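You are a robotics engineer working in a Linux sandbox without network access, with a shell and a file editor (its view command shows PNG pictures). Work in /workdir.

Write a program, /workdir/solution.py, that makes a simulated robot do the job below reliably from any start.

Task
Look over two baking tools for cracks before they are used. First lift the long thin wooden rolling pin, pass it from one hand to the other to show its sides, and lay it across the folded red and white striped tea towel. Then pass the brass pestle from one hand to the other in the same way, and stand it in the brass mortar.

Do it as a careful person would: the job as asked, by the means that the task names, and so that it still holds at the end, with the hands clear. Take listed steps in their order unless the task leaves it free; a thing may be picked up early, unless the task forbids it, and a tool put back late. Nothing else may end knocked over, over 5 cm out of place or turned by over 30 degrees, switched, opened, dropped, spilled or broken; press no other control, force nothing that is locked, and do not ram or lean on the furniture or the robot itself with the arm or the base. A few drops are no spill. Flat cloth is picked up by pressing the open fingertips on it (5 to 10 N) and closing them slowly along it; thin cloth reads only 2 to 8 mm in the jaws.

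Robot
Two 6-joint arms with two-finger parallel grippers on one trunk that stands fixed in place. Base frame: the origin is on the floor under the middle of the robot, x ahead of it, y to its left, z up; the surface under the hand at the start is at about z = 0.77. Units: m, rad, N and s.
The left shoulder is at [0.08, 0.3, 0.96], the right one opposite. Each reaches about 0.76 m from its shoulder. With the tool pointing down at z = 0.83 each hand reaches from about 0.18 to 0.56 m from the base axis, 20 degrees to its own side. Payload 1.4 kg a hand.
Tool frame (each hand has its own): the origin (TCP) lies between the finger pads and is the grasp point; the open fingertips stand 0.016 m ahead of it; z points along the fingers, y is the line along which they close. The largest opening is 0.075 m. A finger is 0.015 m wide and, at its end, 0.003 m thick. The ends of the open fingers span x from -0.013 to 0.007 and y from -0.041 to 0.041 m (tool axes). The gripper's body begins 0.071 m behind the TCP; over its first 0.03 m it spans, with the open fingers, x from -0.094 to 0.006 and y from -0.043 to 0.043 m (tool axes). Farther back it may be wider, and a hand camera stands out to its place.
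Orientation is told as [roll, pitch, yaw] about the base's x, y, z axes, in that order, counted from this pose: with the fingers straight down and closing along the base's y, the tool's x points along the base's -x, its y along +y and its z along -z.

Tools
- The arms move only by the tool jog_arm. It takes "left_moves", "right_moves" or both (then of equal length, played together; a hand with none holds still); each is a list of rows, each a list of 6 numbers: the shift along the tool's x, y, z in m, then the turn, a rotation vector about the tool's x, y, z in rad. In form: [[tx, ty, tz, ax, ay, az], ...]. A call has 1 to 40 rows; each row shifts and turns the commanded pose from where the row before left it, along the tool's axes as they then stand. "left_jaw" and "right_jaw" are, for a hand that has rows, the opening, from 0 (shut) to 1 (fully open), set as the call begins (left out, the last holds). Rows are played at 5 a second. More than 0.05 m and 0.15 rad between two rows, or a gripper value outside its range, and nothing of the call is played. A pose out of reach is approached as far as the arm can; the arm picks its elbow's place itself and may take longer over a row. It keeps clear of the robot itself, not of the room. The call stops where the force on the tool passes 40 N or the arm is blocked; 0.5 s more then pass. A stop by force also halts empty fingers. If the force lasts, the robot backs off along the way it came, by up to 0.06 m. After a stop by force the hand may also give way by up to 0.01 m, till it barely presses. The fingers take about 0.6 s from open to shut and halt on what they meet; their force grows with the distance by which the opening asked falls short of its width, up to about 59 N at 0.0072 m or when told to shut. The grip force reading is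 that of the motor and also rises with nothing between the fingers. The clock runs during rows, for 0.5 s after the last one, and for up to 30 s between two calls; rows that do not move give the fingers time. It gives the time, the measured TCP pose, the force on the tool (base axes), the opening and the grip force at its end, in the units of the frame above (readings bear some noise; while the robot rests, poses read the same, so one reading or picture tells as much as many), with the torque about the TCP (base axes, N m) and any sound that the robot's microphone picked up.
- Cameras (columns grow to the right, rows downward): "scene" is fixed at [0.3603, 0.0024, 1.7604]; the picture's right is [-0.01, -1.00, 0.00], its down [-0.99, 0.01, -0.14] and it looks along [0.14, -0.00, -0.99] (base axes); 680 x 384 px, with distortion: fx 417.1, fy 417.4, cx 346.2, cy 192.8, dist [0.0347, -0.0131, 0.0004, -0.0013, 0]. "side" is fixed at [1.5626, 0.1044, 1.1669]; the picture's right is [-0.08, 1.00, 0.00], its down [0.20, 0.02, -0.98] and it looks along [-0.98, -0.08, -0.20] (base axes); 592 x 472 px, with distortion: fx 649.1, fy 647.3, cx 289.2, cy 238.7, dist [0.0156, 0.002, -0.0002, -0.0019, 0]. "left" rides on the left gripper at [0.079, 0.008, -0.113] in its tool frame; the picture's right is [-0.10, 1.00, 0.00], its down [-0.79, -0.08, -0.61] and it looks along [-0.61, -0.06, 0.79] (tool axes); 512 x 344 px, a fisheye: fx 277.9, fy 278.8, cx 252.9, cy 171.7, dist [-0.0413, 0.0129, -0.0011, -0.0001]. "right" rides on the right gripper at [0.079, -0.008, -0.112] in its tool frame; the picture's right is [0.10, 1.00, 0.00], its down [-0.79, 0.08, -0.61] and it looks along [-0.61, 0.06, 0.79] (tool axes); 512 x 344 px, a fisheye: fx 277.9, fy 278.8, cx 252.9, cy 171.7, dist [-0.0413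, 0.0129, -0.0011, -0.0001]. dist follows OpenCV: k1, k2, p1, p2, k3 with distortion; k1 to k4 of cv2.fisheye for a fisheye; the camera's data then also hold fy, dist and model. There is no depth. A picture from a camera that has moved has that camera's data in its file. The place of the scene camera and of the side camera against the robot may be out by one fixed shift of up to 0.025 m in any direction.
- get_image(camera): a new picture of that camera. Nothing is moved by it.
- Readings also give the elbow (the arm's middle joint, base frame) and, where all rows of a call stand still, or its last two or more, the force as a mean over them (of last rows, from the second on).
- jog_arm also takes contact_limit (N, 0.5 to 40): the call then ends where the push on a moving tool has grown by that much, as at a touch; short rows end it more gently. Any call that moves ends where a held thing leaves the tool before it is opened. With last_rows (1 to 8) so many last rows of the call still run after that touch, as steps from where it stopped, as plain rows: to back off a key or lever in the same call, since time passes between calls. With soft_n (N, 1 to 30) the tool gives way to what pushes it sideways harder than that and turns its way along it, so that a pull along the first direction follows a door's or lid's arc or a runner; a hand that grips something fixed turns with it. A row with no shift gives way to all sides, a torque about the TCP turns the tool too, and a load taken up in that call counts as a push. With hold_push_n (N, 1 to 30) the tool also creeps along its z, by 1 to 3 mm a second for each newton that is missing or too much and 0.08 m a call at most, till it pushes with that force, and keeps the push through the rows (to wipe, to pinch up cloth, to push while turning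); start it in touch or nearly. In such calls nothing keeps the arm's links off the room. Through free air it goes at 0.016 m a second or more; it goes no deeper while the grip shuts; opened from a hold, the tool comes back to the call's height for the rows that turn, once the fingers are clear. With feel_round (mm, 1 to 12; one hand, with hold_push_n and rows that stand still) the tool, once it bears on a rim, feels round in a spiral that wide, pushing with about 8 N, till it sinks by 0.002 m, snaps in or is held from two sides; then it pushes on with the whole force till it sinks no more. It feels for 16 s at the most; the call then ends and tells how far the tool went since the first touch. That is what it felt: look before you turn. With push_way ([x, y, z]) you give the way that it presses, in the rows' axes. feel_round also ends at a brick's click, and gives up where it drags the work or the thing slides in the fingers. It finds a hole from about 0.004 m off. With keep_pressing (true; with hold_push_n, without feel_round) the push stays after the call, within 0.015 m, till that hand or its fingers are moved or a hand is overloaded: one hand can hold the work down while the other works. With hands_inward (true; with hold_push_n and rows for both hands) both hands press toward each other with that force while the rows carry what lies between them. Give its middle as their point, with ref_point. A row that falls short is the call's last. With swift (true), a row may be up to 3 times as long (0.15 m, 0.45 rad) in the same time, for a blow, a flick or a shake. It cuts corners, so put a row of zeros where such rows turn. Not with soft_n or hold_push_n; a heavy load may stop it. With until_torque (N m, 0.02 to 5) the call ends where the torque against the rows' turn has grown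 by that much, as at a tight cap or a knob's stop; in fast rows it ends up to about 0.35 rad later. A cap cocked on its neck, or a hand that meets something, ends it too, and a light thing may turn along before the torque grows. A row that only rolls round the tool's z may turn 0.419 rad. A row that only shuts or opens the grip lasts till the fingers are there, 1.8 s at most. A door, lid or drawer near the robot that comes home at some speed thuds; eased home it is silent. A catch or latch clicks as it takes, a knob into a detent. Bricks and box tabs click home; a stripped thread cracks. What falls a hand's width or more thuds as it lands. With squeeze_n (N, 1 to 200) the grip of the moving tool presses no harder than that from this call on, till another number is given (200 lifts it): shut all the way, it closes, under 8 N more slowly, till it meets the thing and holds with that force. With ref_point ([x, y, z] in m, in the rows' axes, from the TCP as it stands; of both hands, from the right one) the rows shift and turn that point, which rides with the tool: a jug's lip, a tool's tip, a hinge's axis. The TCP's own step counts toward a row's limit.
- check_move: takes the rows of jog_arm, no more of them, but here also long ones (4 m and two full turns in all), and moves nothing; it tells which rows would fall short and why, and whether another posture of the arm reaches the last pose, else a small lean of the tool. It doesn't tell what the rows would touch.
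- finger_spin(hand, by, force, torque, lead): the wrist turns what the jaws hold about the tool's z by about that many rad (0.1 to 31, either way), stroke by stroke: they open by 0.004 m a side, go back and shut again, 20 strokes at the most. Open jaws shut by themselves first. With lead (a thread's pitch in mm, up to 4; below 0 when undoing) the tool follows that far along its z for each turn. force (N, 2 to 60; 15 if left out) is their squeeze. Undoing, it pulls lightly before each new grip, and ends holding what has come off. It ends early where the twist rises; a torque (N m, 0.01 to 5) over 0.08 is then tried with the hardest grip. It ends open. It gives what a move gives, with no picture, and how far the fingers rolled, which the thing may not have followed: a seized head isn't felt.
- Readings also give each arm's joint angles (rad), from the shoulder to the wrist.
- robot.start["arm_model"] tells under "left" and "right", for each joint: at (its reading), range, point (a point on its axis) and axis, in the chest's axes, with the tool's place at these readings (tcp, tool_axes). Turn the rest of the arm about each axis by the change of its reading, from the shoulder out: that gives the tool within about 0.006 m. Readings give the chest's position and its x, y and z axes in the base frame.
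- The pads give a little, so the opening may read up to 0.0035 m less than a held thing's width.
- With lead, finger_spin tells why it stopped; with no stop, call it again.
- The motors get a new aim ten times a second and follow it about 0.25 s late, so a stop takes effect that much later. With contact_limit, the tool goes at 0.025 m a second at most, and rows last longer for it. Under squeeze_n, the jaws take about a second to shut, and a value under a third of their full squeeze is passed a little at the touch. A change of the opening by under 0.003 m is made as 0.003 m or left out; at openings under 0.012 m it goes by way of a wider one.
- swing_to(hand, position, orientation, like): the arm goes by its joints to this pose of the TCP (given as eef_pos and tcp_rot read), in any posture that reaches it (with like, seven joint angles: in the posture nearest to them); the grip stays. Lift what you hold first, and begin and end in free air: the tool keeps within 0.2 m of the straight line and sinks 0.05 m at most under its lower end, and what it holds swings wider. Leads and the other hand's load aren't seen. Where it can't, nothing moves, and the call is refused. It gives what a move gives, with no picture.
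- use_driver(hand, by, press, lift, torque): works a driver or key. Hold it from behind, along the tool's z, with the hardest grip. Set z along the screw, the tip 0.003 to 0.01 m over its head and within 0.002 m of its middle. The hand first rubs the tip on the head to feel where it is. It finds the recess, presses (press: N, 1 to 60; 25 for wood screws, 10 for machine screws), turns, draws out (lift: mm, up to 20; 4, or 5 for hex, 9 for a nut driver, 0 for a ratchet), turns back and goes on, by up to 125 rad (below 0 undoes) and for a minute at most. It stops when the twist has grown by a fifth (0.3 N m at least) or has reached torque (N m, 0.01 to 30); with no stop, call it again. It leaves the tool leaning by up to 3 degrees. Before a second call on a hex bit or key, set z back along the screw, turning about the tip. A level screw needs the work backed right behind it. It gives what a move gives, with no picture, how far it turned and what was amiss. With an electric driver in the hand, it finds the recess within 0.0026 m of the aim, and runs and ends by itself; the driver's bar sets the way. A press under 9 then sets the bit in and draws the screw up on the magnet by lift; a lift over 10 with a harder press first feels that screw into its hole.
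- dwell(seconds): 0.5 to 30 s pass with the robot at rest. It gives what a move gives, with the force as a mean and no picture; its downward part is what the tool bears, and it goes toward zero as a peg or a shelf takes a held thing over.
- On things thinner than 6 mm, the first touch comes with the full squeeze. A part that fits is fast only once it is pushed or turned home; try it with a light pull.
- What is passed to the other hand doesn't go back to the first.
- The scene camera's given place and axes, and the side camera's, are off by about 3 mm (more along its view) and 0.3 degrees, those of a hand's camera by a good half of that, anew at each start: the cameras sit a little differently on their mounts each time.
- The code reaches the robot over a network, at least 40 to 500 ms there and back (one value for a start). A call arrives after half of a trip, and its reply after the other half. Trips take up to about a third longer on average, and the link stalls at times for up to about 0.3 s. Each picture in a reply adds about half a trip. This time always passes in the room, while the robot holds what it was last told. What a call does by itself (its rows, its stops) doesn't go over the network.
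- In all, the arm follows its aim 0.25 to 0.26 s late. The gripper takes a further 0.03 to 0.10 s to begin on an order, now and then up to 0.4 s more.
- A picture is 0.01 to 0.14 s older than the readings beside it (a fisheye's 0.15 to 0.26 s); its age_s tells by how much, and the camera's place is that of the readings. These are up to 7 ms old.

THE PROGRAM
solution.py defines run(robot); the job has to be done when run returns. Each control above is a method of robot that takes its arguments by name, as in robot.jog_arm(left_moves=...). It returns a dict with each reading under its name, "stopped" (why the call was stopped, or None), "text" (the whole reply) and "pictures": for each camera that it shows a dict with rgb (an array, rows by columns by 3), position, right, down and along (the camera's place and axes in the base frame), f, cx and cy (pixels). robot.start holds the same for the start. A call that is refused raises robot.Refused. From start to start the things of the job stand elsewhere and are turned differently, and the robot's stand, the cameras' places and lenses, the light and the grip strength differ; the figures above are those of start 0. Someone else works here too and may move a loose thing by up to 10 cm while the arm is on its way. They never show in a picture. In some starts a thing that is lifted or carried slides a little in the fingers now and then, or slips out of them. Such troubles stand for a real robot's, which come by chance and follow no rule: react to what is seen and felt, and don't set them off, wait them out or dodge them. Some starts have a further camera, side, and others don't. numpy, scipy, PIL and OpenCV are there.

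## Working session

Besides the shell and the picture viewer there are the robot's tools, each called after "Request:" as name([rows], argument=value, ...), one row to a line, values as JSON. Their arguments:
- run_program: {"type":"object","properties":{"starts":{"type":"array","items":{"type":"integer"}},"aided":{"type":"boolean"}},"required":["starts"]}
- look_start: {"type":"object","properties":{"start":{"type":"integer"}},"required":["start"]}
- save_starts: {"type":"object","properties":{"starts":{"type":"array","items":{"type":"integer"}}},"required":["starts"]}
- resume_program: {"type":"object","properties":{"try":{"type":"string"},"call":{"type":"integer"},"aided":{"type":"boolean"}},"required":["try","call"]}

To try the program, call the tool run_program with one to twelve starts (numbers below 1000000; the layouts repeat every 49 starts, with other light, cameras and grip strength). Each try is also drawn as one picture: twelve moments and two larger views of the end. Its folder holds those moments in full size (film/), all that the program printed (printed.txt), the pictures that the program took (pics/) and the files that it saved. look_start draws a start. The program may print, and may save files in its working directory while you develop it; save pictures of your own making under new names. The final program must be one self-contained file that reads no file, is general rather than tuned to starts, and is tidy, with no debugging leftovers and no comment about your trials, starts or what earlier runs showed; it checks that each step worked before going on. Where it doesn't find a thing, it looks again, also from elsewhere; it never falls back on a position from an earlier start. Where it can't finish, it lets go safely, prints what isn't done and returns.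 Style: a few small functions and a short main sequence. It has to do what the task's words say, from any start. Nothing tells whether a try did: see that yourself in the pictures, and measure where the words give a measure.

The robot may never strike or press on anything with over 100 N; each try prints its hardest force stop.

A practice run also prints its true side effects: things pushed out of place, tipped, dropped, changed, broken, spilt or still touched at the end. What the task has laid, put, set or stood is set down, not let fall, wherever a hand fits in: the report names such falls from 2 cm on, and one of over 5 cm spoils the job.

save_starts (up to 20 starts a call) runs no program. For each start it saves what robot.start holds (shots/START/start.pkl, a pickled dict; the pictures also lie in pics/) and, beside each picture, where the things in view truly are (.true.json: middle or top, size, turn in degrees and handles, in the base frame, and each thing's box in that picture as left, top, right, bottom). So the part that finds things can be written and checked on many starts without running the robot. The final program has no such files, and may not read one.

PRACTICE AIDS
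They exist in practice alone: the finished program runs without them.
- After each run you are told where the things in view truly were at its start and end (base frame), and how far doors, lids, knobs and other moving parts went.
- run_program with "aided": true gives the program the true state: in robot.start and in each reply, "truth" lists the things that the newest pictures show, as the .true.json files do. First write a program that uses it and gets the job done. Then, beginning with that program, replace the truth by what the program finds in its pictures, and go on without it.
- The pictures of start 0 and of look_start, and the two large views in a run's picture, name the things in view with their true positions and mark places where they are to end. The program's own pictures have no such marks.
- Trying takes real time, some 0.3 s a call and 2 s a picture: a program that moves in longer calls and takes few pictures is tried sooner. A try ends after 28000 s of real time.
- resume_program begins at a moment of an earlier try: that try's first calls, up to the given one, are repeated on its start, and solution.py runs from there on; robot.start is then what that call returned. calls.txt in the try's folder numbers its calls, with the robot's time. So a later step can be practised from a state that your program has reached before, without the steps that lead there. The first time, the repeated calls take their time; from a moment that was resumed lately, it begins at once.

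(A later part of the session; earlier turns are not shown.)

```bash
cd /workdir; mkdir -p tools view; cat > tools/summ.py <<'E'
import json,pickle,sys,numpy as np,glob,os
ss=sorted(int(os.path.basename(p)) for p in glob.glob('shots/*'))
for s in ss:
    t=json.load(open(f'shots/{s}/pics/000_scene.true.json'))['things']
    st=pickle.load(open(f'shots/{s}/start.pkl','rb'))
    d={x['name']:x for x in t}
    o=f"{s:3d} "
    for n in ['thin rolling pin','folded tea towel','brass pestle','brass mortar']:
        if n in d:
            x=d[n]; o+=f"| {x['centre'][0]:.3f} {x['centre'][1]:+.3f} {x['centre'][2]:.3f} y{x['yaw']:+5.0f} {x['size']} "
        else: o+='| none '
    print(o, np.round(st['pictures']['scene']['position'],2), st['left_eef_pos'], st['chest position'], list(st['pictures']))
E
python3 tools/summ.py
cat > tools/mont.py <<'E'
import pickle,sys,numpy as np,cv2
cam=sys.argv[1]; out=sys.argv[2]; ss=[int(a) for a in sys.argv[3:]]
ims=[]
for s in ss:
    st=pickle.load(open(f'shots/{s}/start.pkl','rb'))
    if cam not in st['pictures']: continue
    im=st['pictures'][cam]['rgb'][:,:,::-1].copy()
    cv2.putText(im,str(s),(5,25),0,0.8,(0,255,0),2)
    ims.append(im)
H=max(i.shape[0] for i in ims);W=max(i.shape[1] for i in ims)
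ims=[np.pad(i,((0,H-i.shape[0]),(0,W-i.shape[1]),(0,0))) for i in ims]
while len(ims)%3: ims.append(ims[0]*0)
cv2.imwrite(out,np.vstack([np.hstack(ims[i:i+3]) for i in range(0,len(ims),3)]))
E
python3 tools/mont.py scene view/m0.png 0 1 2 3 4 5 6 7 8 9 10 11
```

```text
  0 | 0.467 +0.111 0.781 y  +54 [0.42, 0.022, 0.022] | 0.456 -0.158 0.778 y -127 [0.158, 0.164, 0.017] | 0.700 +0.134 0.784 y  +45 [0.032, 0.032, 0.162] | 0.677 -0.008 0.808 y -122 [0.1, 0.095, 0.077]  [0.36 0.   1.76] [0.3992, 0.2977, 0.8848] [0.0, 0.0001, 0.96] ['scene', 'right', 'left', 'side']
  1 | 0.500 +0.030 0.781 y -132 [0.42, 0.022, 0.022] | 0.486 -0.233 0.778 y  -36 [0.158, 0.164, 0.017] | 0.700 +0.063 0.784 y  +45 [0.032, 0.032, 0.162] | 0.746 -0.152 0.808 y -153 [0.1, 0.095, 0.077]  [ 0.51 -0.31  1.74] [0.3982, 0.3016, 0.8942] [0.0, 0.0, 0.96] ['scene', 'right', 'left', 'side']
  2 | 0.465 +0.030 0.781 y  +45 [0.42, 0.022, 0.022] | 0.549 -0.226 0.778 y +108 [0.158, 0.164, 0.017] | 0.630 +0.063 0.784 y  +45 [0.032, 0.032, 0.162] | 0.705 -0.041 0.808 y  +45 [0.1, 0.095, 0.077]  [ 0.18 -0.07  1.75] [0.3974, 0.3004, 0.8848] [0.0001, 0.0001, 0.9601] ['scene', 'right', 'left', 'side']
  3 | 0.536 +0.030 0.781 y  +45 [0.42, 0.022, 0.022] | 0.543 -0.157 0.778 y -130 [0.158, 0.164, 0.017] | 0.701 +0.063 0.784 y  +45 [0.032, 0.032, 0.162] | 0.732 -0.117 0.808 y  +63 [0.1, 0.095, 0.077]  [ 0.29 -0.05  1.72] [0.3985, 0.2975, 0.8854] [-0.0, 0.0, 0.9598] ['scene', 'right', 'left', 'side']
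  4 | 0.480 +0.039 0.781 y -133 [0.42, 0.022, 0.022] | 0.660 -0.070 0.778 y -173 [0.158, 0.164, 0.017] | 0.432 +0.135 0.784 y +135 [0.032, 0.032, 0.162] | 0.536 +0.210 0.808 y +135 [0.1, 0.095, 0.077]  [0.34 0.05 1.79] [0.398, 0.301, 0.8853] [0.0001, 0.0001, 0.96] ['scene', 'right', 'left', 'side']
  5 | 0.501 -0.006 0.781 y  +45 [0.42, 0.022, 0.022] | 0.508 -0.219 0.778 y +105 [0.158, 0.164, 0.017] | 0.665 +0.028 0.784 y  +45 [0.032, 0.032, 0.162] | 0.714 -0.165 0.808 y +134 [0.1, 0.095, 0.077]  [ 0.42 -0.18  1.77] [0.3989, 0.2973, 0.8853] [0.0, -0.0001, 0.9603] ['scene', 'right', 'left', 'side']
  6 | 0.538 -0.052 0.781 y +122 [0.42, 0.022, 0.022] | 0.467 -0.264 0.778 y -114 [0.158, 0.164, 0.017] | 0.700 +0.063 0.784 y  +45 [0.032, 0.032, 0.162] | 0.776 -0.041 0.808 y  +45 [0.1, 0.095, 0.077]  [0.2  0.16 1.75] [0.4, 0.3011, 0.8942] [-0.0, 0.0001, 0.96] ['scene', 'right', 'left', 'side']
  7 | 0.399 +0.144 0.781 y   +0 [0.42, 0.022, 0.022] | 0.543 -0.176 0.778 y  +23 [0.158, 0.164, 0.017] | 0.450 +0.240 0.784 y  +90 [0.032, 0.032, 0.162] | 0.577 +0.220 0.808 y  +90 [0.1, 0.095, 0.077]  [0.21 0.07 1.8 ] [0.3976, 0.2999, 0.8864] [0.0, -0.0, 0.9599] ['scene', 'right', 'left', 'side']
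  8 | 0.409 +0.042 0.781 y  +50 [0.42, 0.022, 0.022] | 0.501 -0.246 0.778 y  +53 [0.158, 0.164, 0.017] | 0.594 +0.028 0.784 y  +45 [0.032, 0.032, 0.162] | 0.670 -0.076 0.808 y  +45 [0.1, 0.095, 0.077]  [0.25 0.03 1.76] [0.3982, 0.3029, 0.8858] [0.0001, 0.0001, 0.96] ['scene', 'right', 'left', 'side']
  9 | 0.492 +0.017 0.781 y  +43 [0.42, 0.022, 0.022] | 0.549 -0.190 0.778 y  -49 [0.158, 0.164, 0.017] | 0.665 +0.028 0.784 y  +45 [0.032, 0.032, 0.162] | 0.741 -0.076 0.808 y  +45 [0.1, 0.095, 0.077]  [0.49 0.22 1.72] [0.3969, 0.3, 0.8852] [-0.0001, -0.0002, 0.96] ['scene', 'right', 'left', 'side']
 10 | 0.515 +0.040 0.781 y  +44 [0.42, 0.022, 0.022] | 0.464 -0.266 0.778 y -169 [0.158, 0.164, 0.017] | 0.665 +0.028 0.784 y  +45 [0.032, 0.032, 0.162] | 0.653 -0.128 0.808 y  -15 [0.1, 0.095, 0.077]  [0.27 0.06 1.81] [0.3977, 0.2993, 0.8854] [0.0001, 0.0001, 0.9599] ['scene', 'right', 'left', 'side']
 11 | 0.477 +0.059 0.781 y  +41 [0.42, 0.022, 0.022] | 0.474 -0.281 0.778 y +165 [0.158, 0.164, 0.017] | 0.665 +0.028 0.784 y  +45 [0.032, 0.032, 0.162] | 0.741 -0.076 0.808 y  +45 [0.1, 0.095, 0.077]  [ 0.64 -0.17  2.16] [0.3979, 0.3032, 0.8861] [-0.0001, 0.0002, 0.96] ['scene', 'right', 'left', 'side']
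 12 | 0.421 +0.071 0.781 y -142 [0.42, 0.022, 0.022] | 0.458 -0.202 0.778 y  +49 [0.158, 0.164, 0.017] | 0.594 +0.028 0.784 y  +45 [0.032, 0.032, 0.162] | 0.666 -0.173 0.808 y  -98 [0.1, 0.095, 0.077]  [ 0.36 -0.02  1.76] [0.3992, 0.3, 0.8854] [0.0002, -0.0001, 0.9602] ['scene', 'right', 'left', 'side']
 13 | 0.483 -0.142 0.781 y +123 [0.42, 0.022, 0.022] | 0.697 +0.017 0.778 y  -96 [0.158, 0.164, 0.017] | 0.432 +0.135 0.784 y +135 [0.032, 0.032, 0.162] | 0.536 +0.210 0.808 y +135 [0.1, 0.095, 0.077]  [ 0.29 -0.03  1.8 ] [0.3979, 0.2998, 0.8856] [0.0002, -0.0, 0.96] ['scene', 'right', 'left', 'side']
 14 | 0.536 -0.130 0.781 y  -26 [0.42, 0.022, 0.022] | 0.671 +0.026 0.778 y  +34 [0.158, 0.164, 0.017] | 0.432 +0.135 0.784 y +135 [0.032, 0.032, 0.162] | 0.536 +0.210 0.808 y +135 [0.1, 0.095, 0.077]  [ 0.48 -0.18  1.76] [0.3968, 0.298, 0.8842] [-0.0, -0.0, 0.9601] ['scene', 'right', 'left', 'side']
 15 | 0.536 +0.030 0.781 y  +45 [0.42, 0.022, 0.022] | 0.479 -0.263 0.778 y -165 [0.158, 0.164, 0.017] | 0.701 +0.063 0.784 y  +45 [0.032, 0.032, 0.162] | 0.776 -0.041 0.808 y  +45 [0.1, 0.095, 0.077]  [0.3  0.17 1.79] [0.3988, 0.2988, 0.8854] [0.0002, 0.0, 0.9599] ['scene', 'right', 'left', 'side']
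 16 | 0.419 +0.020 0.781 y -135 [0.42, 0.022, 0.022] | 0.477 -0.207 0.778 y -128 [0.158, 0.164, 0.017] | 0.665 +0.028 0.784 y  +45 [0.032, 0.032, 0.162] | 0.711 -0.170 0.808 y +172 [0.1, 0.095, 0.077]  [ 0.24 -0.22  1.74] [0.3984, 0.2998, 0.8851] [0.0001, 0.0001, 0.96] ['scene', 'right', 'left', 'side']
 17 | 0.479 -0.111 0.781 y  +83 [0.42, 0.022, 0.022] | 0.640 -0.261 0.778 y  +83 [0.158, 0.164, 0.017] | 0.550 +0.140 0.784 y  +90 [0.032, 0.032, 0.162] | 0.656 +0.021 0.808 y -176 [0.1, 0.095, 0.077]  [ 0.3  -0.17  1.83] [0.3962, 0.3029, 0.8858] [-0.0001, -0.0001, 0.9601] ['scene', 'right', 'left', 'side']
 18 | 0.549 -0.027 0.781 y +136 [0.42, 0.022, 0.022] | 0.450 -0.198 0.778 y -178 [0.158, 0.164, 0.017] | 0.700 +0.134 0.784 y  +45 [0.032, 0.032, 0.162] | 0.650 +0.028 0.808 y +179 [0.1, 0.095, 0.077]  [ 0.31 -0.    1.78] [0.3979, 0.3017, 0.8853] [0.0001, 0.0001, 0.96] ['scene', 'right', 'left', 'side']
 19 | 0.457 +0.025 0.781 y  +37 [0.42, 0.022, 0.022] | 0.486 -0.311 0.778 y  +21 [0.158, 0.164, 0.017] | 0.630 -0.007 0.784 y  +45 [0.032, 0.032, 0.162] | 0.607 -0.151 0.808 y  +40 [0.1, 0.095, 0.077]  [0.77 0.08 2.14] [0.3981, 0.3025, 0.8861] [-0.0002, 0.0001, 0.9599] ['scene', 'right', 'left', 'side']
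 20 | 0.471 +0.093 0.781 y -141 [0.42, 0.022, 0.022] | 0.492 -0.228 0.778 y +149 [0.158, 0.164, 0.017] | 0.700 +0.134 0.784 y  +45 [0.032, 0.032, 0.162] | 0.666 +0.016 0.808 y  +62 [0.1, 0.095, 0.077]  [0.21 0.2  1.74] [0.3937, 0.2997, 0.8896] [-0.0001, -0.0, 0.9601] ['scene', 'right', 'left', 'side']
 21 | 0.458 +0.100 0.781 y  +90 [0.42, 0.022, 0.022] | 0.625 -0.157 0.778 y  +16 [0.158, 0.164, 0.017] | 0.551 +0.240 0.784 y  +90 [0.032, 0.032, 0.162] | 0.712 +0.124 0.808 y  +32 [0.1, 0.095, 0.077]  [0.2  0.06 1.74] [0.3974, 0.3007, 0.8854] [-0.0, -0.0001, 0.96] ['scene', 'right', 'left', 'side']
 22 | 0.501 +0.065 0.781 y  +45 [0.42, 0.022, 0.022] | 0.496 -0.268 0.778 y  -40 [0.158, 0.164, 0.017] | 0.665 +0.098 0.784 y  +45 [0.032, 0.032, 0.162] | 0.725 -0.113 0.808 y  -80 [0.1, 0.095, 0.077]  [0.44 0.04 1.8 ] [0.3965, 0.2972, 0.8854] [-0.0, -0.0, 0.96] ['scene', 'right', 'left', 'side']
 23 | 0.438 +0.057 0.781 y  +47 [0.42, 0.022, 0.022] | 0.455 -0.269 0.778 y +157 [0.158, 0.164, 0.017] | 0.665 +0.099 0.784 y  +45 [0.032, 0.032, 0.162] | 0.687 -0.105 0.808 y  -83 [0.1, 0.095, 0.077]  [0.55 0.2  1.77] [0.3977, 0.3013, 0.8851] [-0.0, 0.0, 0.9598] ['scene', 'right', 'left', 'side']
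 24 | 0.463 +0.046 0.781 y -130 [0.42, 0.022, 0.022] | 0.585 -0.302 0.778 y  -45 [0.158, 0.164, 0.017] | 0.665 +0.028 0.784 y  +45 [0.032, 0.032, 0.162] | 0.747 -0.187 0.808 y  +89 [0.1, 0.095, 0.077]  [0.47 0.15 1.79] [0.3971, 0.3, 0.8853] [-0.0, 0.0002, 0.9599] ['scene', 'right', 'left', 'side']
 25 | 0.479 +0.086 0.781 y -134 [0.42, 0.022, 0.022] | 0.470 -0.238 0.778 y -178 [0.158, 0.164, 0.017] | 0.630 +0.063 0.784 y  +45 [0.032, 0.032, 0.162] | 0.571 -0.046 0.808 y   -6 [0.1, 0.095, 0.077]  [0.44 0.26 1.77] [0.3973, 0.2984, 0.8855] [0.0, -0.0001, 0.96] ['scene', 'right', 'left', 'side']
 26 | 0.458 +0.100 0.781 y  +90 [0.42, 0.022, 0.022] | 0.605 -0.088 0.778 y +112 [0.158, 0.164, 0.017] | 0.551 +0.240 0.784 y  +90 [0.032, 0.032, 0.162] | 0.701 +0.106 0.808 y  +82 [0.1, 0.095, 0.077]  [ 0.74 -0.1   1.71] [0.394, 0.3023, 0.891] [-0.0001, -0.0, 0.96] ['scene', 'right', 'left', 'side']
 27 | 0.554 +0.098 0.781 y  +45 [0.42, 0.022, 0.022] | 0.529 -0.225 0.778 y -172 [0.158, 0.164, 0.017] | 0.700 +0.063 0.784 y  +45 [0.032, 0.032, 0.162] | 0.676 -0.072 0.808 y -143 [0.1, 0.095, 0.077]  [0.3  0.06 1.81] [0.3966, 0.3, 0.8857] [0.0001, -0.0, 0.9599] ['scene', 'right', 'left', 'side']
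 28 | 0.519 +0.150 0.781 y  +46 [0.42, 0.022, 0.022] | 0.472 -0.205 0.778 y -174 [0.158, 0.164, 0.017] | 0.700 +0.134 0.784 y  +45 [0.032, 0.032, 0.162] | 0.745 -0.055 0.808 y -141 [0.1, 0.095, 0.077]  [ 0.69 -0.26  1.75] [0.3986, 0.3003, 0.8857] [-0.0001, -0.0, 0.96] ['scene', 'right', 'left', 'side']
 29 | 0.491 +0.134 0.781 y  +40 [0.42, 0.022, 0.022] | 0.453 -0.185 0.778 y +127 [0.158, 0.164, 0.017] | 0.700 +0.134 0.784 y  +45 [0.032, 0.032, 0.162] | 0.657 -0.028 0.808 y -131 [0.1, 0.095, 0.077]  [0.37 0.31 1.73] [0.3939, 0.2976, 0.8899] [-0.0002, -0.0001, 0.96] ['scene', 'right', 'left', 'side']
 30 | 0.552 +0.088 0.781 y -133 [0.42, 0.022, 0.022] | 0.469 -0.227 0.778 y  +56 [0.158, 0.164, 0.017] | 0.700 +0.063 0.784 y  +45 [0.032, 0.032, 0.162] | 0.690 -0.139 0.808 y -115 [0.1, 0.095, 0.077]  [ 0.4  -0.19  1.77] [0.3968, 0.3018, 0.8856] [-0.0, 0.0, 0.9599] ['scene', 'right', 'left', 'side']
 31 | 0.427 +0.006 0.781 y -146 [0.42, 0.022, 0.022] | 0.547 -0.336 0.778 y  -25 [0.158, 0.164, 0.017] | 0.630 -0.007 0.784 y  +45 [0.032, 0.032, 0.162] | 0.705 -0.111 0.808 y  +45 [0.1, 0.095, 0.077]  [ 0.54 -0.03  1.84] [0.3979, 0.2995, 0.8858] [-0.0002, 0.0002, 0.9598] ['scene', 'right', 'left', 'side']
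 32 | 0.405 +0.141 0.781 y  +57 [0.42, 0.022, 0.022] | 0.395 -0.129 0.778 y  -40 [0.158, 0.164, 0.017] | 0.594 +0.099 0.784 y  +45 [0.032, 0.032, 0.162] | 0.670 -0.005 0.808 y  +45 [0.1, 0.095, 0.077]  [0.26 0.04 1.76] [0.3969, 0.2974, 0.8849] [0.0001, -0.0002, 0.9599] ['scene', 'right', 'left', 'side']
 33 | 0.467 +0.054 0.781 y -125 [0.42, 0.022, 0.022] | 0.490 -0.319 0.778 y  +31 [0.158, 0.164, 0.017] | 0.630 -0.007 0.784 y  +45 [0.032, 0.032, 0.162] | 0.643 -0.232 0.808 y -122 [0.1, 0.095, 0.077]  [0.68 0.11 1.79] [0.399, 0.2977, 0.8845] [0.0002, -0.0, 0.96] ['scene', 'right', 'left', 'side']
 34 | 0.566 +0.068 0.781 y -142 [0.42, 0.022, 0.022] | 0.459 -0.349 0.778 y  -17 [0.158, 0.164, 0.017] | 0.700 -0.007 0.784 y  +45 [0.032, 0.032, 0.162] | 0.639 -0.115 0.808 y +115 [0.1, 0.095, 0.077]  [ 0.86 -0.28  2.16] [0.3971, 0.3013, 0.8854] [0.0, 0.0002, 0.96] ['scene', 'right', 'left', 'side']
 35 | 0.458 +0.000 0.781 y  +90 [0.42, 0.022, 0.022] | 0.631 -0.274 0.778 y -118 [0.158, 0.164, 0.017] | 0.551 +0.140 0.784 y  +90 [0.032, 0.032, 0.162] | 0.756 +0.004 0.808 y +160 [0.1, 0.095, 0.077]  [0.64 0.24 1.8 ] [0.3998, 0.2974, 0.8849] [0.0, 0.0001, 0.9601] ['scene', 'right', 'left', 'side']
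 36 | 0.474 -0.106 0.781 y +135 [0.42, 0.022, 0.022] | 0.696 +0.054 0.778 y  +48 [0.158, 0.164, 0.017] | 0.432 +0.135 0.784 y +135 [0.032, 0.032, 0.162] | 0.536 +0.210 0.808 y +135 [0.1, 0.095, 0.077]  [ 0.21 -0.19  1.73] [0.3968, 0.2991, 0.8853] [0.0, -0.0, 0.96] ['scene', 'right', 'left', 'side']
 37 | 0.520 +0.019 0.781 y -136 [0.42, 0.022, 0.022] | 0.455 -0.318 0.778 y  -53 [0.158, 0.164, 0.017] | 0.700 -0.007 0.784 y  +45 [0.032, 0.032, 0.162] | 0.677 -0.136 0.808 y -118 [0.1, 0.095, 0.077]  [0.19 0.28 2.11] [0.3987, 0.3029, 0.8858] [0.0, 0.0001, 0.96] ['scene', 'right', 'left', 'side']
 38 | 0.501 -0.006 0.781 y  +45 [0.42, 0.022, 0.022] | 0.584 -0.231 0.778 y -125 [0.158, 0.164, 0.017] | 0.665 +0.028 0.784 y  +45 [0.032, 0.032, 0.162] | 0.741 -0.076 0.808 y  +45 [0.1, 0.095, 0.077]  [0.46 0.03 1.79] [0.3974, 0.3, 0.8855] [-0.0002, 0.0, 0.96] ['scene', 'right', 'left', 'side']
 39 | 0.400 +0.003 0.781 y  +76 [0.42, 0.022, 0.022] | 0.510 -0.234 0.778 y  +50 [0.158, 0.164, 0.017] | 0.665 +0.099 0.784 y  +45 [0.032, 0.032, 0.162] | 0.677 -0.085 0.808 y  -34 [0.1, 0.095, 0.077]  [ 0.33 -0.02  1.78] [0.3993, 0.3016, 0.8856] [0.0001, -0.0, 0.96] ['scene', 'right', 'left', 'side']
 40 | 0.541 -0.018 0.781 y +133 [0.42, 0.022, 0.022] | 0.470 -0.155 0.778 y  +65 [0.158, 0.164, 0.017] | 0.665 +0.099 0.784 y  +45 [0.032, 0.032, 0.162] | 0.741 -0.005 0.808 y  +45 [0.1, 0.095, 0.077]  [0.56 0.12 1.73] [0.398, 0.3001, 0.8844] [0.0001, -0.0, 0.9599] ['scene', 'right', 'left', 'side']
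 41 | 0.397 +0.035 0.781 y  +41 [0.42, 0.022, 0.022] | 0.496 -0.202 0.778 y -141 [0.158, 0.164, 0.017] | 0.630 +0.063 0.784 y  +45 [0.032, 0.032, 0.162] | 0.688 -0.146 0.808 y   +1 [0.1, 0.095, 0.077]  [ 0.33 -0.12  1.76] [0.3935, 0.3002, 0.8918] [-0.0, -0.0001, 0.9601] ['scene', 'right', 'left', 'side']
 42 | 0.482 +0.044 0.781 y  +55 [0.42, 0.022, 0.022] | 0.560 -0.283 0.778 y  +30 [0.158, 0.164, 0.017] | 0.665 +0.028 0.784 y  +45 [0.032, 0.032, 0.162] | 0.741 -0.076 0.808 y  +45 [0.1, 0.095, 0.077]  [0.23 0.1  1.77] [0.3974, 0.3004, 0.8852] [-0.0001, 0.0001, 0.96] ['scene', 'right', 'left', 'side']
 43 | 0.458 +0.000 0.781 y  +90 [0.42, 0.022, 0.022] | 0.608 -0.210 0.778 y -124 [0.158, 0.164, 0.017] | 0.551 +0.140 0.784 y  +90 [0.032, 0.032, 0.162] | 0.677 +0.120 0.808 y  +90 [0.1, 0.095, 0.077]  [ 0.28 -0.16  1.81] [0.3982, 0.2965, 0.8858] [0.0001, 0.0, 0.9601] ['scene', 'right', 'left', 'side']
 44 | 0.457 +0.042 0.781 y -103 [0.42, 0.022, 0.022] | 0.585 -0.199 0.778 y -146 [0.158, 0.164, 0.017] | 0.700 +0.134 0.784 y  +45 [0.032, 0.032, 0.162] | 0.728 -0.040 0.808 y -120 [0.1, 0.095, 0.077]  [ 0.6  -0.25  1.75] [0.3978, 0.3027, 0.8848] [0.0, -0.0, 0.9601] ['scene', 'right', 'left', 'side']
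 45 | 0.501 +0.065 0.781 y  +45 [0.42, 0.022, 0.022] | 0.585 -0.085 0.778 y  -37 [0.158, 0.164, 0.017] | 0.665 +0.098 0.784 y  +45 [0.032, 0.032, 0.162] | 0.741 -0.005 0.808 y  +45 [0.1, 0.095, 0.077]  [ 0.27 -0.18  1.69] [0.397, 0.3, 0.8851] [-0.0001, -0.0, 0.9599] ['scene', 'right', 'left', 'side']
 46 | 0.422 +0.070 0.781 y  +36 [0.42, 0.022, 0.022] | 0.531 -0.185 0.778 y -104 [0.158, 0.164, 0.017] | 0.700 +0.134 0.784 y  +45 [0.032, 0.032, 0.162] | 0.709 -0.060 0.808 y  +13 [0.1, 0.095, 0.077]  [0.25 0.17 1.74] [0.3972, 0.2992, 0.8854] [-0.0003, -0.0001, 0.96] ['scene', 'right', 'left', 'side']
 47 | 0.465 +0.030 0.781 y  +45 [0.42, 0.022, 0.022] | 0.492 -0.222 0.778 y -106 [0.158, 0.164, 0.017] | 0.630 +0.063 0.784 y  +45 [0.032, 0.032, 0.162] | 0.686 -0.132 0.808 y -178 [0.1, 0.095, 0.077]  [ 0.57 -0.25  1.75] [0.398, 0.3, 0.8854] [-0.0, -0.0001, 0.96] ['scene', 'right', 'left', 'side']
 48 | 0.558 -0.081 0.781 y  -36 [0.42, 0.022, 0.022] | 0.507 -0.317 0.778 y +143 [0.158, 0.164, 0.017] | 0.665 +0.028 0.784 y  +45 [0.032, 0.032, 0.162] | 0.741 -0.076 0.808 y  +45 [0.1, 0.095, 0.077]  [ 0.53 -0.04  1.82] [0.3976, 0.3026, 0.8859] [0.0001, 0.0, 0.96] ['scene', 'right', 'left', 'side']
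 49 | 0.467 +0.111 0.781 y  +54 [0.42, 0.022, 0.022] | 0.456 -0.158 0.778 y -127 [0.158, 0.164, 0.017] | 0.700 +0.134 0.784 y  +45 [0.032, 0.032, 0.162] | 0.677 -0.008 0.808 y -122 [0.1, 0.095, 0.077]  [ 0.28 -0.2   1.72] [0.3994, 0.3012, 0.8854] [0.0001, -0.0, 0.96] ['scene', 'right', 'left', 'side']
 50 | 0.500 +0.030 0.781 y -132 [0.42, 0.022, 0.022] | 0.486 -0.233 0.778 y  -36 [0.158, 0.164, 0.017] | 0.700 +0.063 0.784 y  +45 [0.032, 0.032, 0.162] | 0.746 -0.152 0.808 y -153 [0.1, 0.095, 0.077]  [0.26 0.13 1.72] [0.3985, 0.3002, 0.8943] [-0.0, -0.0002, 0.96] ['scene', 'right', 'left', 'side']
 51 | 0.465 +0.030 0.781 y  +45 [0.42, 0.022, 0.022] | 0.549 -0.226 0.778 y +108 [0.158, 0.164, 0.017] | 0.630 +0.063 0.784 y  +45 [0.032, 0.032, 0.162] | 0.705 -0.041 0.808 y  +45 [0.1, 0.095, 0.077]  [ 0.41 -0.3   1.76] [0.3977, 0.3015, 0.8849] [0.0, -0.0002, 0.9599] ['scene', 'right', 'left', 'side']
 52 | 0.536 +0.030 0.781 y  +45 [0.42, 0.022, 0.022] | 0.543 -0.157 0.778 y -130 [0.158, 0.164, 0.017] | 0.701 +0.063 0.784 y  +45 [0.032, 0.032, 0.162] | 0.732 -0.117 0.808 y  +63 [0.1, 0.095, 0.077]  [ 0.24 -0.11  1.7 ] [0.3983, 0.3015, 0.8854] [0.0, 0.0001, 0.9601] ['scene', 'right', 'left', 'side']
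 53 | 0.480 +0.039 0.781 y -133 [0.42, 0.022, 0.022] | 0.660 -0.070 0.778 y -173 [0.158, 0.164, 0.017] | 0.432 +0.135 0.784 y +135 [0.032, 0.032, 0.162] | 0.536 +0.210 0.808 y +135 [0.1, 0.095, 0.077]  [0.06 0.13 2.07] [0.3977, 0.2994, 0.8848] [0.0, 0.0002, 0.9602] ['scene', 'right', 'left', 'side']
 54 | 0.501 -0.006 0.781 y  +45 [0.42, 0.022, 0.022] | 0.508 -0.219 0.778 y +105 [0.158, 0.164, 0.017] | 0.665 +0.028 0.784 y  +45 [0.032, 0.032, 0.162] | 0.714 -0.165 0.808 y +134 [0.1, 0.095, 0.077]  [ 0.34 -0.13  1.77] [0.3986, 0.3027, 0.8855] [-0.0002, -0.0001, 0.9601] ['scene', 'right', 'left', 'side']
 55 | 0.538 -0.052 0.781 y +122 [0.42, 0.022, 0.022] | 0.467 -0.264 0.778 y -114 [0.158, 0.164, 0.017] | 0.700 +0.063 0.784 y  +45 [0.032, 0.032, 0.162] | 0.776 -0.041 0.808 y  +45 [0.1, 0.095, 0.077]  [0.23 0.11 1.77] [0.4, 0.3011, 0.8942] [-0.0001, -0.0001, 0.9598] ['scene', 'right', 'left', 'side']
 56 | 0.399 +0.144 0.781 y   +0 [0.42, 0.022, 0.022] | 0.543 -0.176 0.778 y  +23 [0.158, 0.164, 0.017] | 0.450 +0.240 0.784 y  +90 [0.032, 0.032, 0.162] | 0.577 +0.220 0.808 y  +90 [0.1, 0.095, 0.077]  [0.08 0.07 1.76] [0.3977, 0.2979, 0.8867] [0.0001, 0.0001, 0.9601] ['scene', 'right', 'left', 'side']
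 57 | 0.409 +0.042 0.781 y  +50 [0.42, 0.022, 0.022] | 0.501 -0.246 0.778 y  +53 [0.158, 0.164, 0.017] | 0.594 +0.028 0.784 y  +45 [0.032, 0.032, 0.162] | 0.670 -0.076 0.808 y  +45 [0.1, 0.095, 0.077]  [0.64 0.13 1.74] [0.3981, 0.3029, 0.8849] [-0.0001, -0.0001, 0.9602] ['scene', 'right', 'left', 'side']
 58 | 0.492 +0.017 0.781 y  +43 [0.42, 0.022, 0.022] | 0.549 -0.190 0.778 y  -49 [0.158, 0.164, 0.017] | 0.665 +0.028 0.784 y  +45 [0.032, 0.032, 0.162] | 0.741 -0.076 0.808 y  +45 [0.1, 0.095, 0.077]  [0.37 0.11 1.74] [0.3966, 0.3028, 0.8855] [-0.0002, 0.0, 0.96] ['scene', 'right', 'left', 'side']
 59 | 0.515 +0.040 0.781 y  +44 [0.42, 0.022, 0.022] | 0.464 -0.266 0.778 y -169 [0.158, 0.164, 0.017] | 0.665 +0.028 0.784 y  +45 [0.032, 0.032, 0.162] | 0.653 -0.128 0.808 y  -15 [0.1, 0.095, 0.077]  [0.09 0.05 2.13] [0.3972, 0.3032, 0.8852] [-0.0001, 0.0001, 0.96] ['scene', 'right', 'left', 'side']
```

View /workdir/view/m0.png

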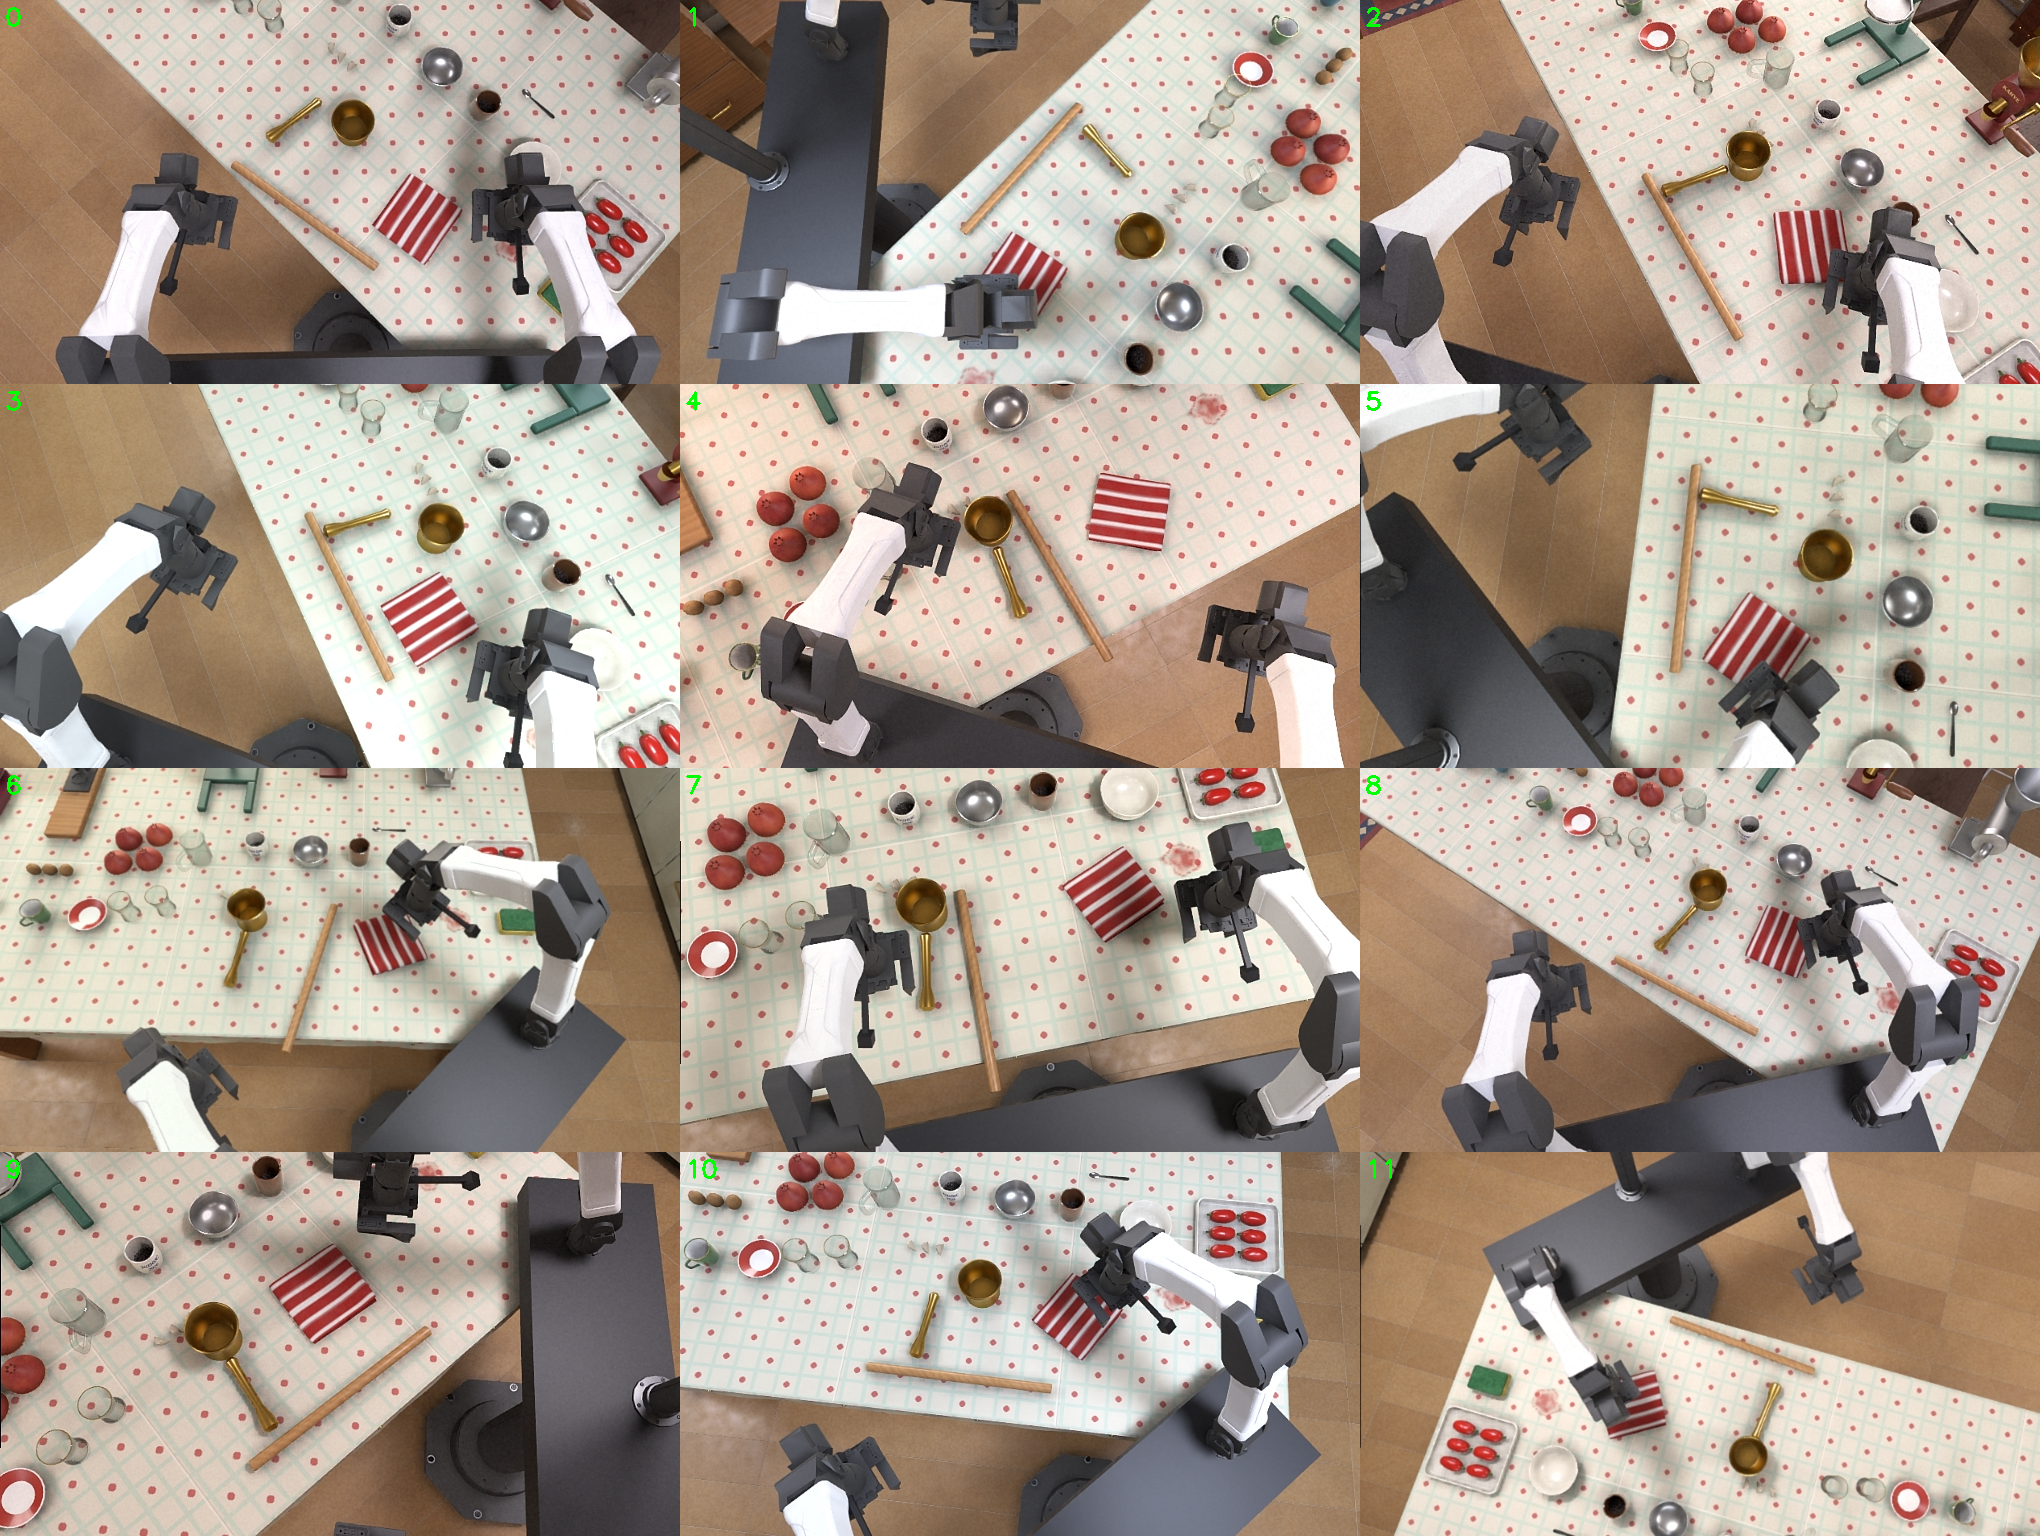

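```bash
cd /workdir; cat > tools/crop.py <<'E'
import pickle,sys,numpy as np,cv2,json
cam=sys.argv[1]; out=sys.argv[2]; ss=[int(a) for a in sys.argv[3:]]
ims=[]
for s in ss:
    st=pickle.load(open(f'shots/{s}/start.pkl','rb'))
    t=json.load(open(f'shots/{s}/pics/000_{cam}.true.json'))['things']
    b=[x['box'] for x in t if x['name'] in('brass pestle','brass mortar') and 'box' in x]
    if not b: continue
    b=np.array(b); c=(b[:,:2].min(0)+b[:,2:].max(0))/2
    im=st['pictures'][cam]['rgb'][:,:,::-1].copy()
    R=100 if cam=='side' else 75
    im=cv2.getRectSubPix(im,(2*R,int(1.5*R)),tuple(map(float,c)))
    im=cv2.resize(im,(660,495),interpolation=cv2.INTER_CUBIC)
    cv2.putText(im,str(s),(5,25),0,0.8,(0,255,0),2)
    ims.append(im)
while len(ims)%3: ims.append(ims[0]*0)
cv2.imwrite(out,np.vstack([np.hstack(ims[i:i+3]) for i in range(0,len(ims),3)]))
E
python3 tools/crop.py side view/c0.png 0 1 4 7 9 13 17 21 33; python3 tools/crop.py scene view/c1.png 0 1 4 7 9 13 17 21 34
```

```text
(no output)
```

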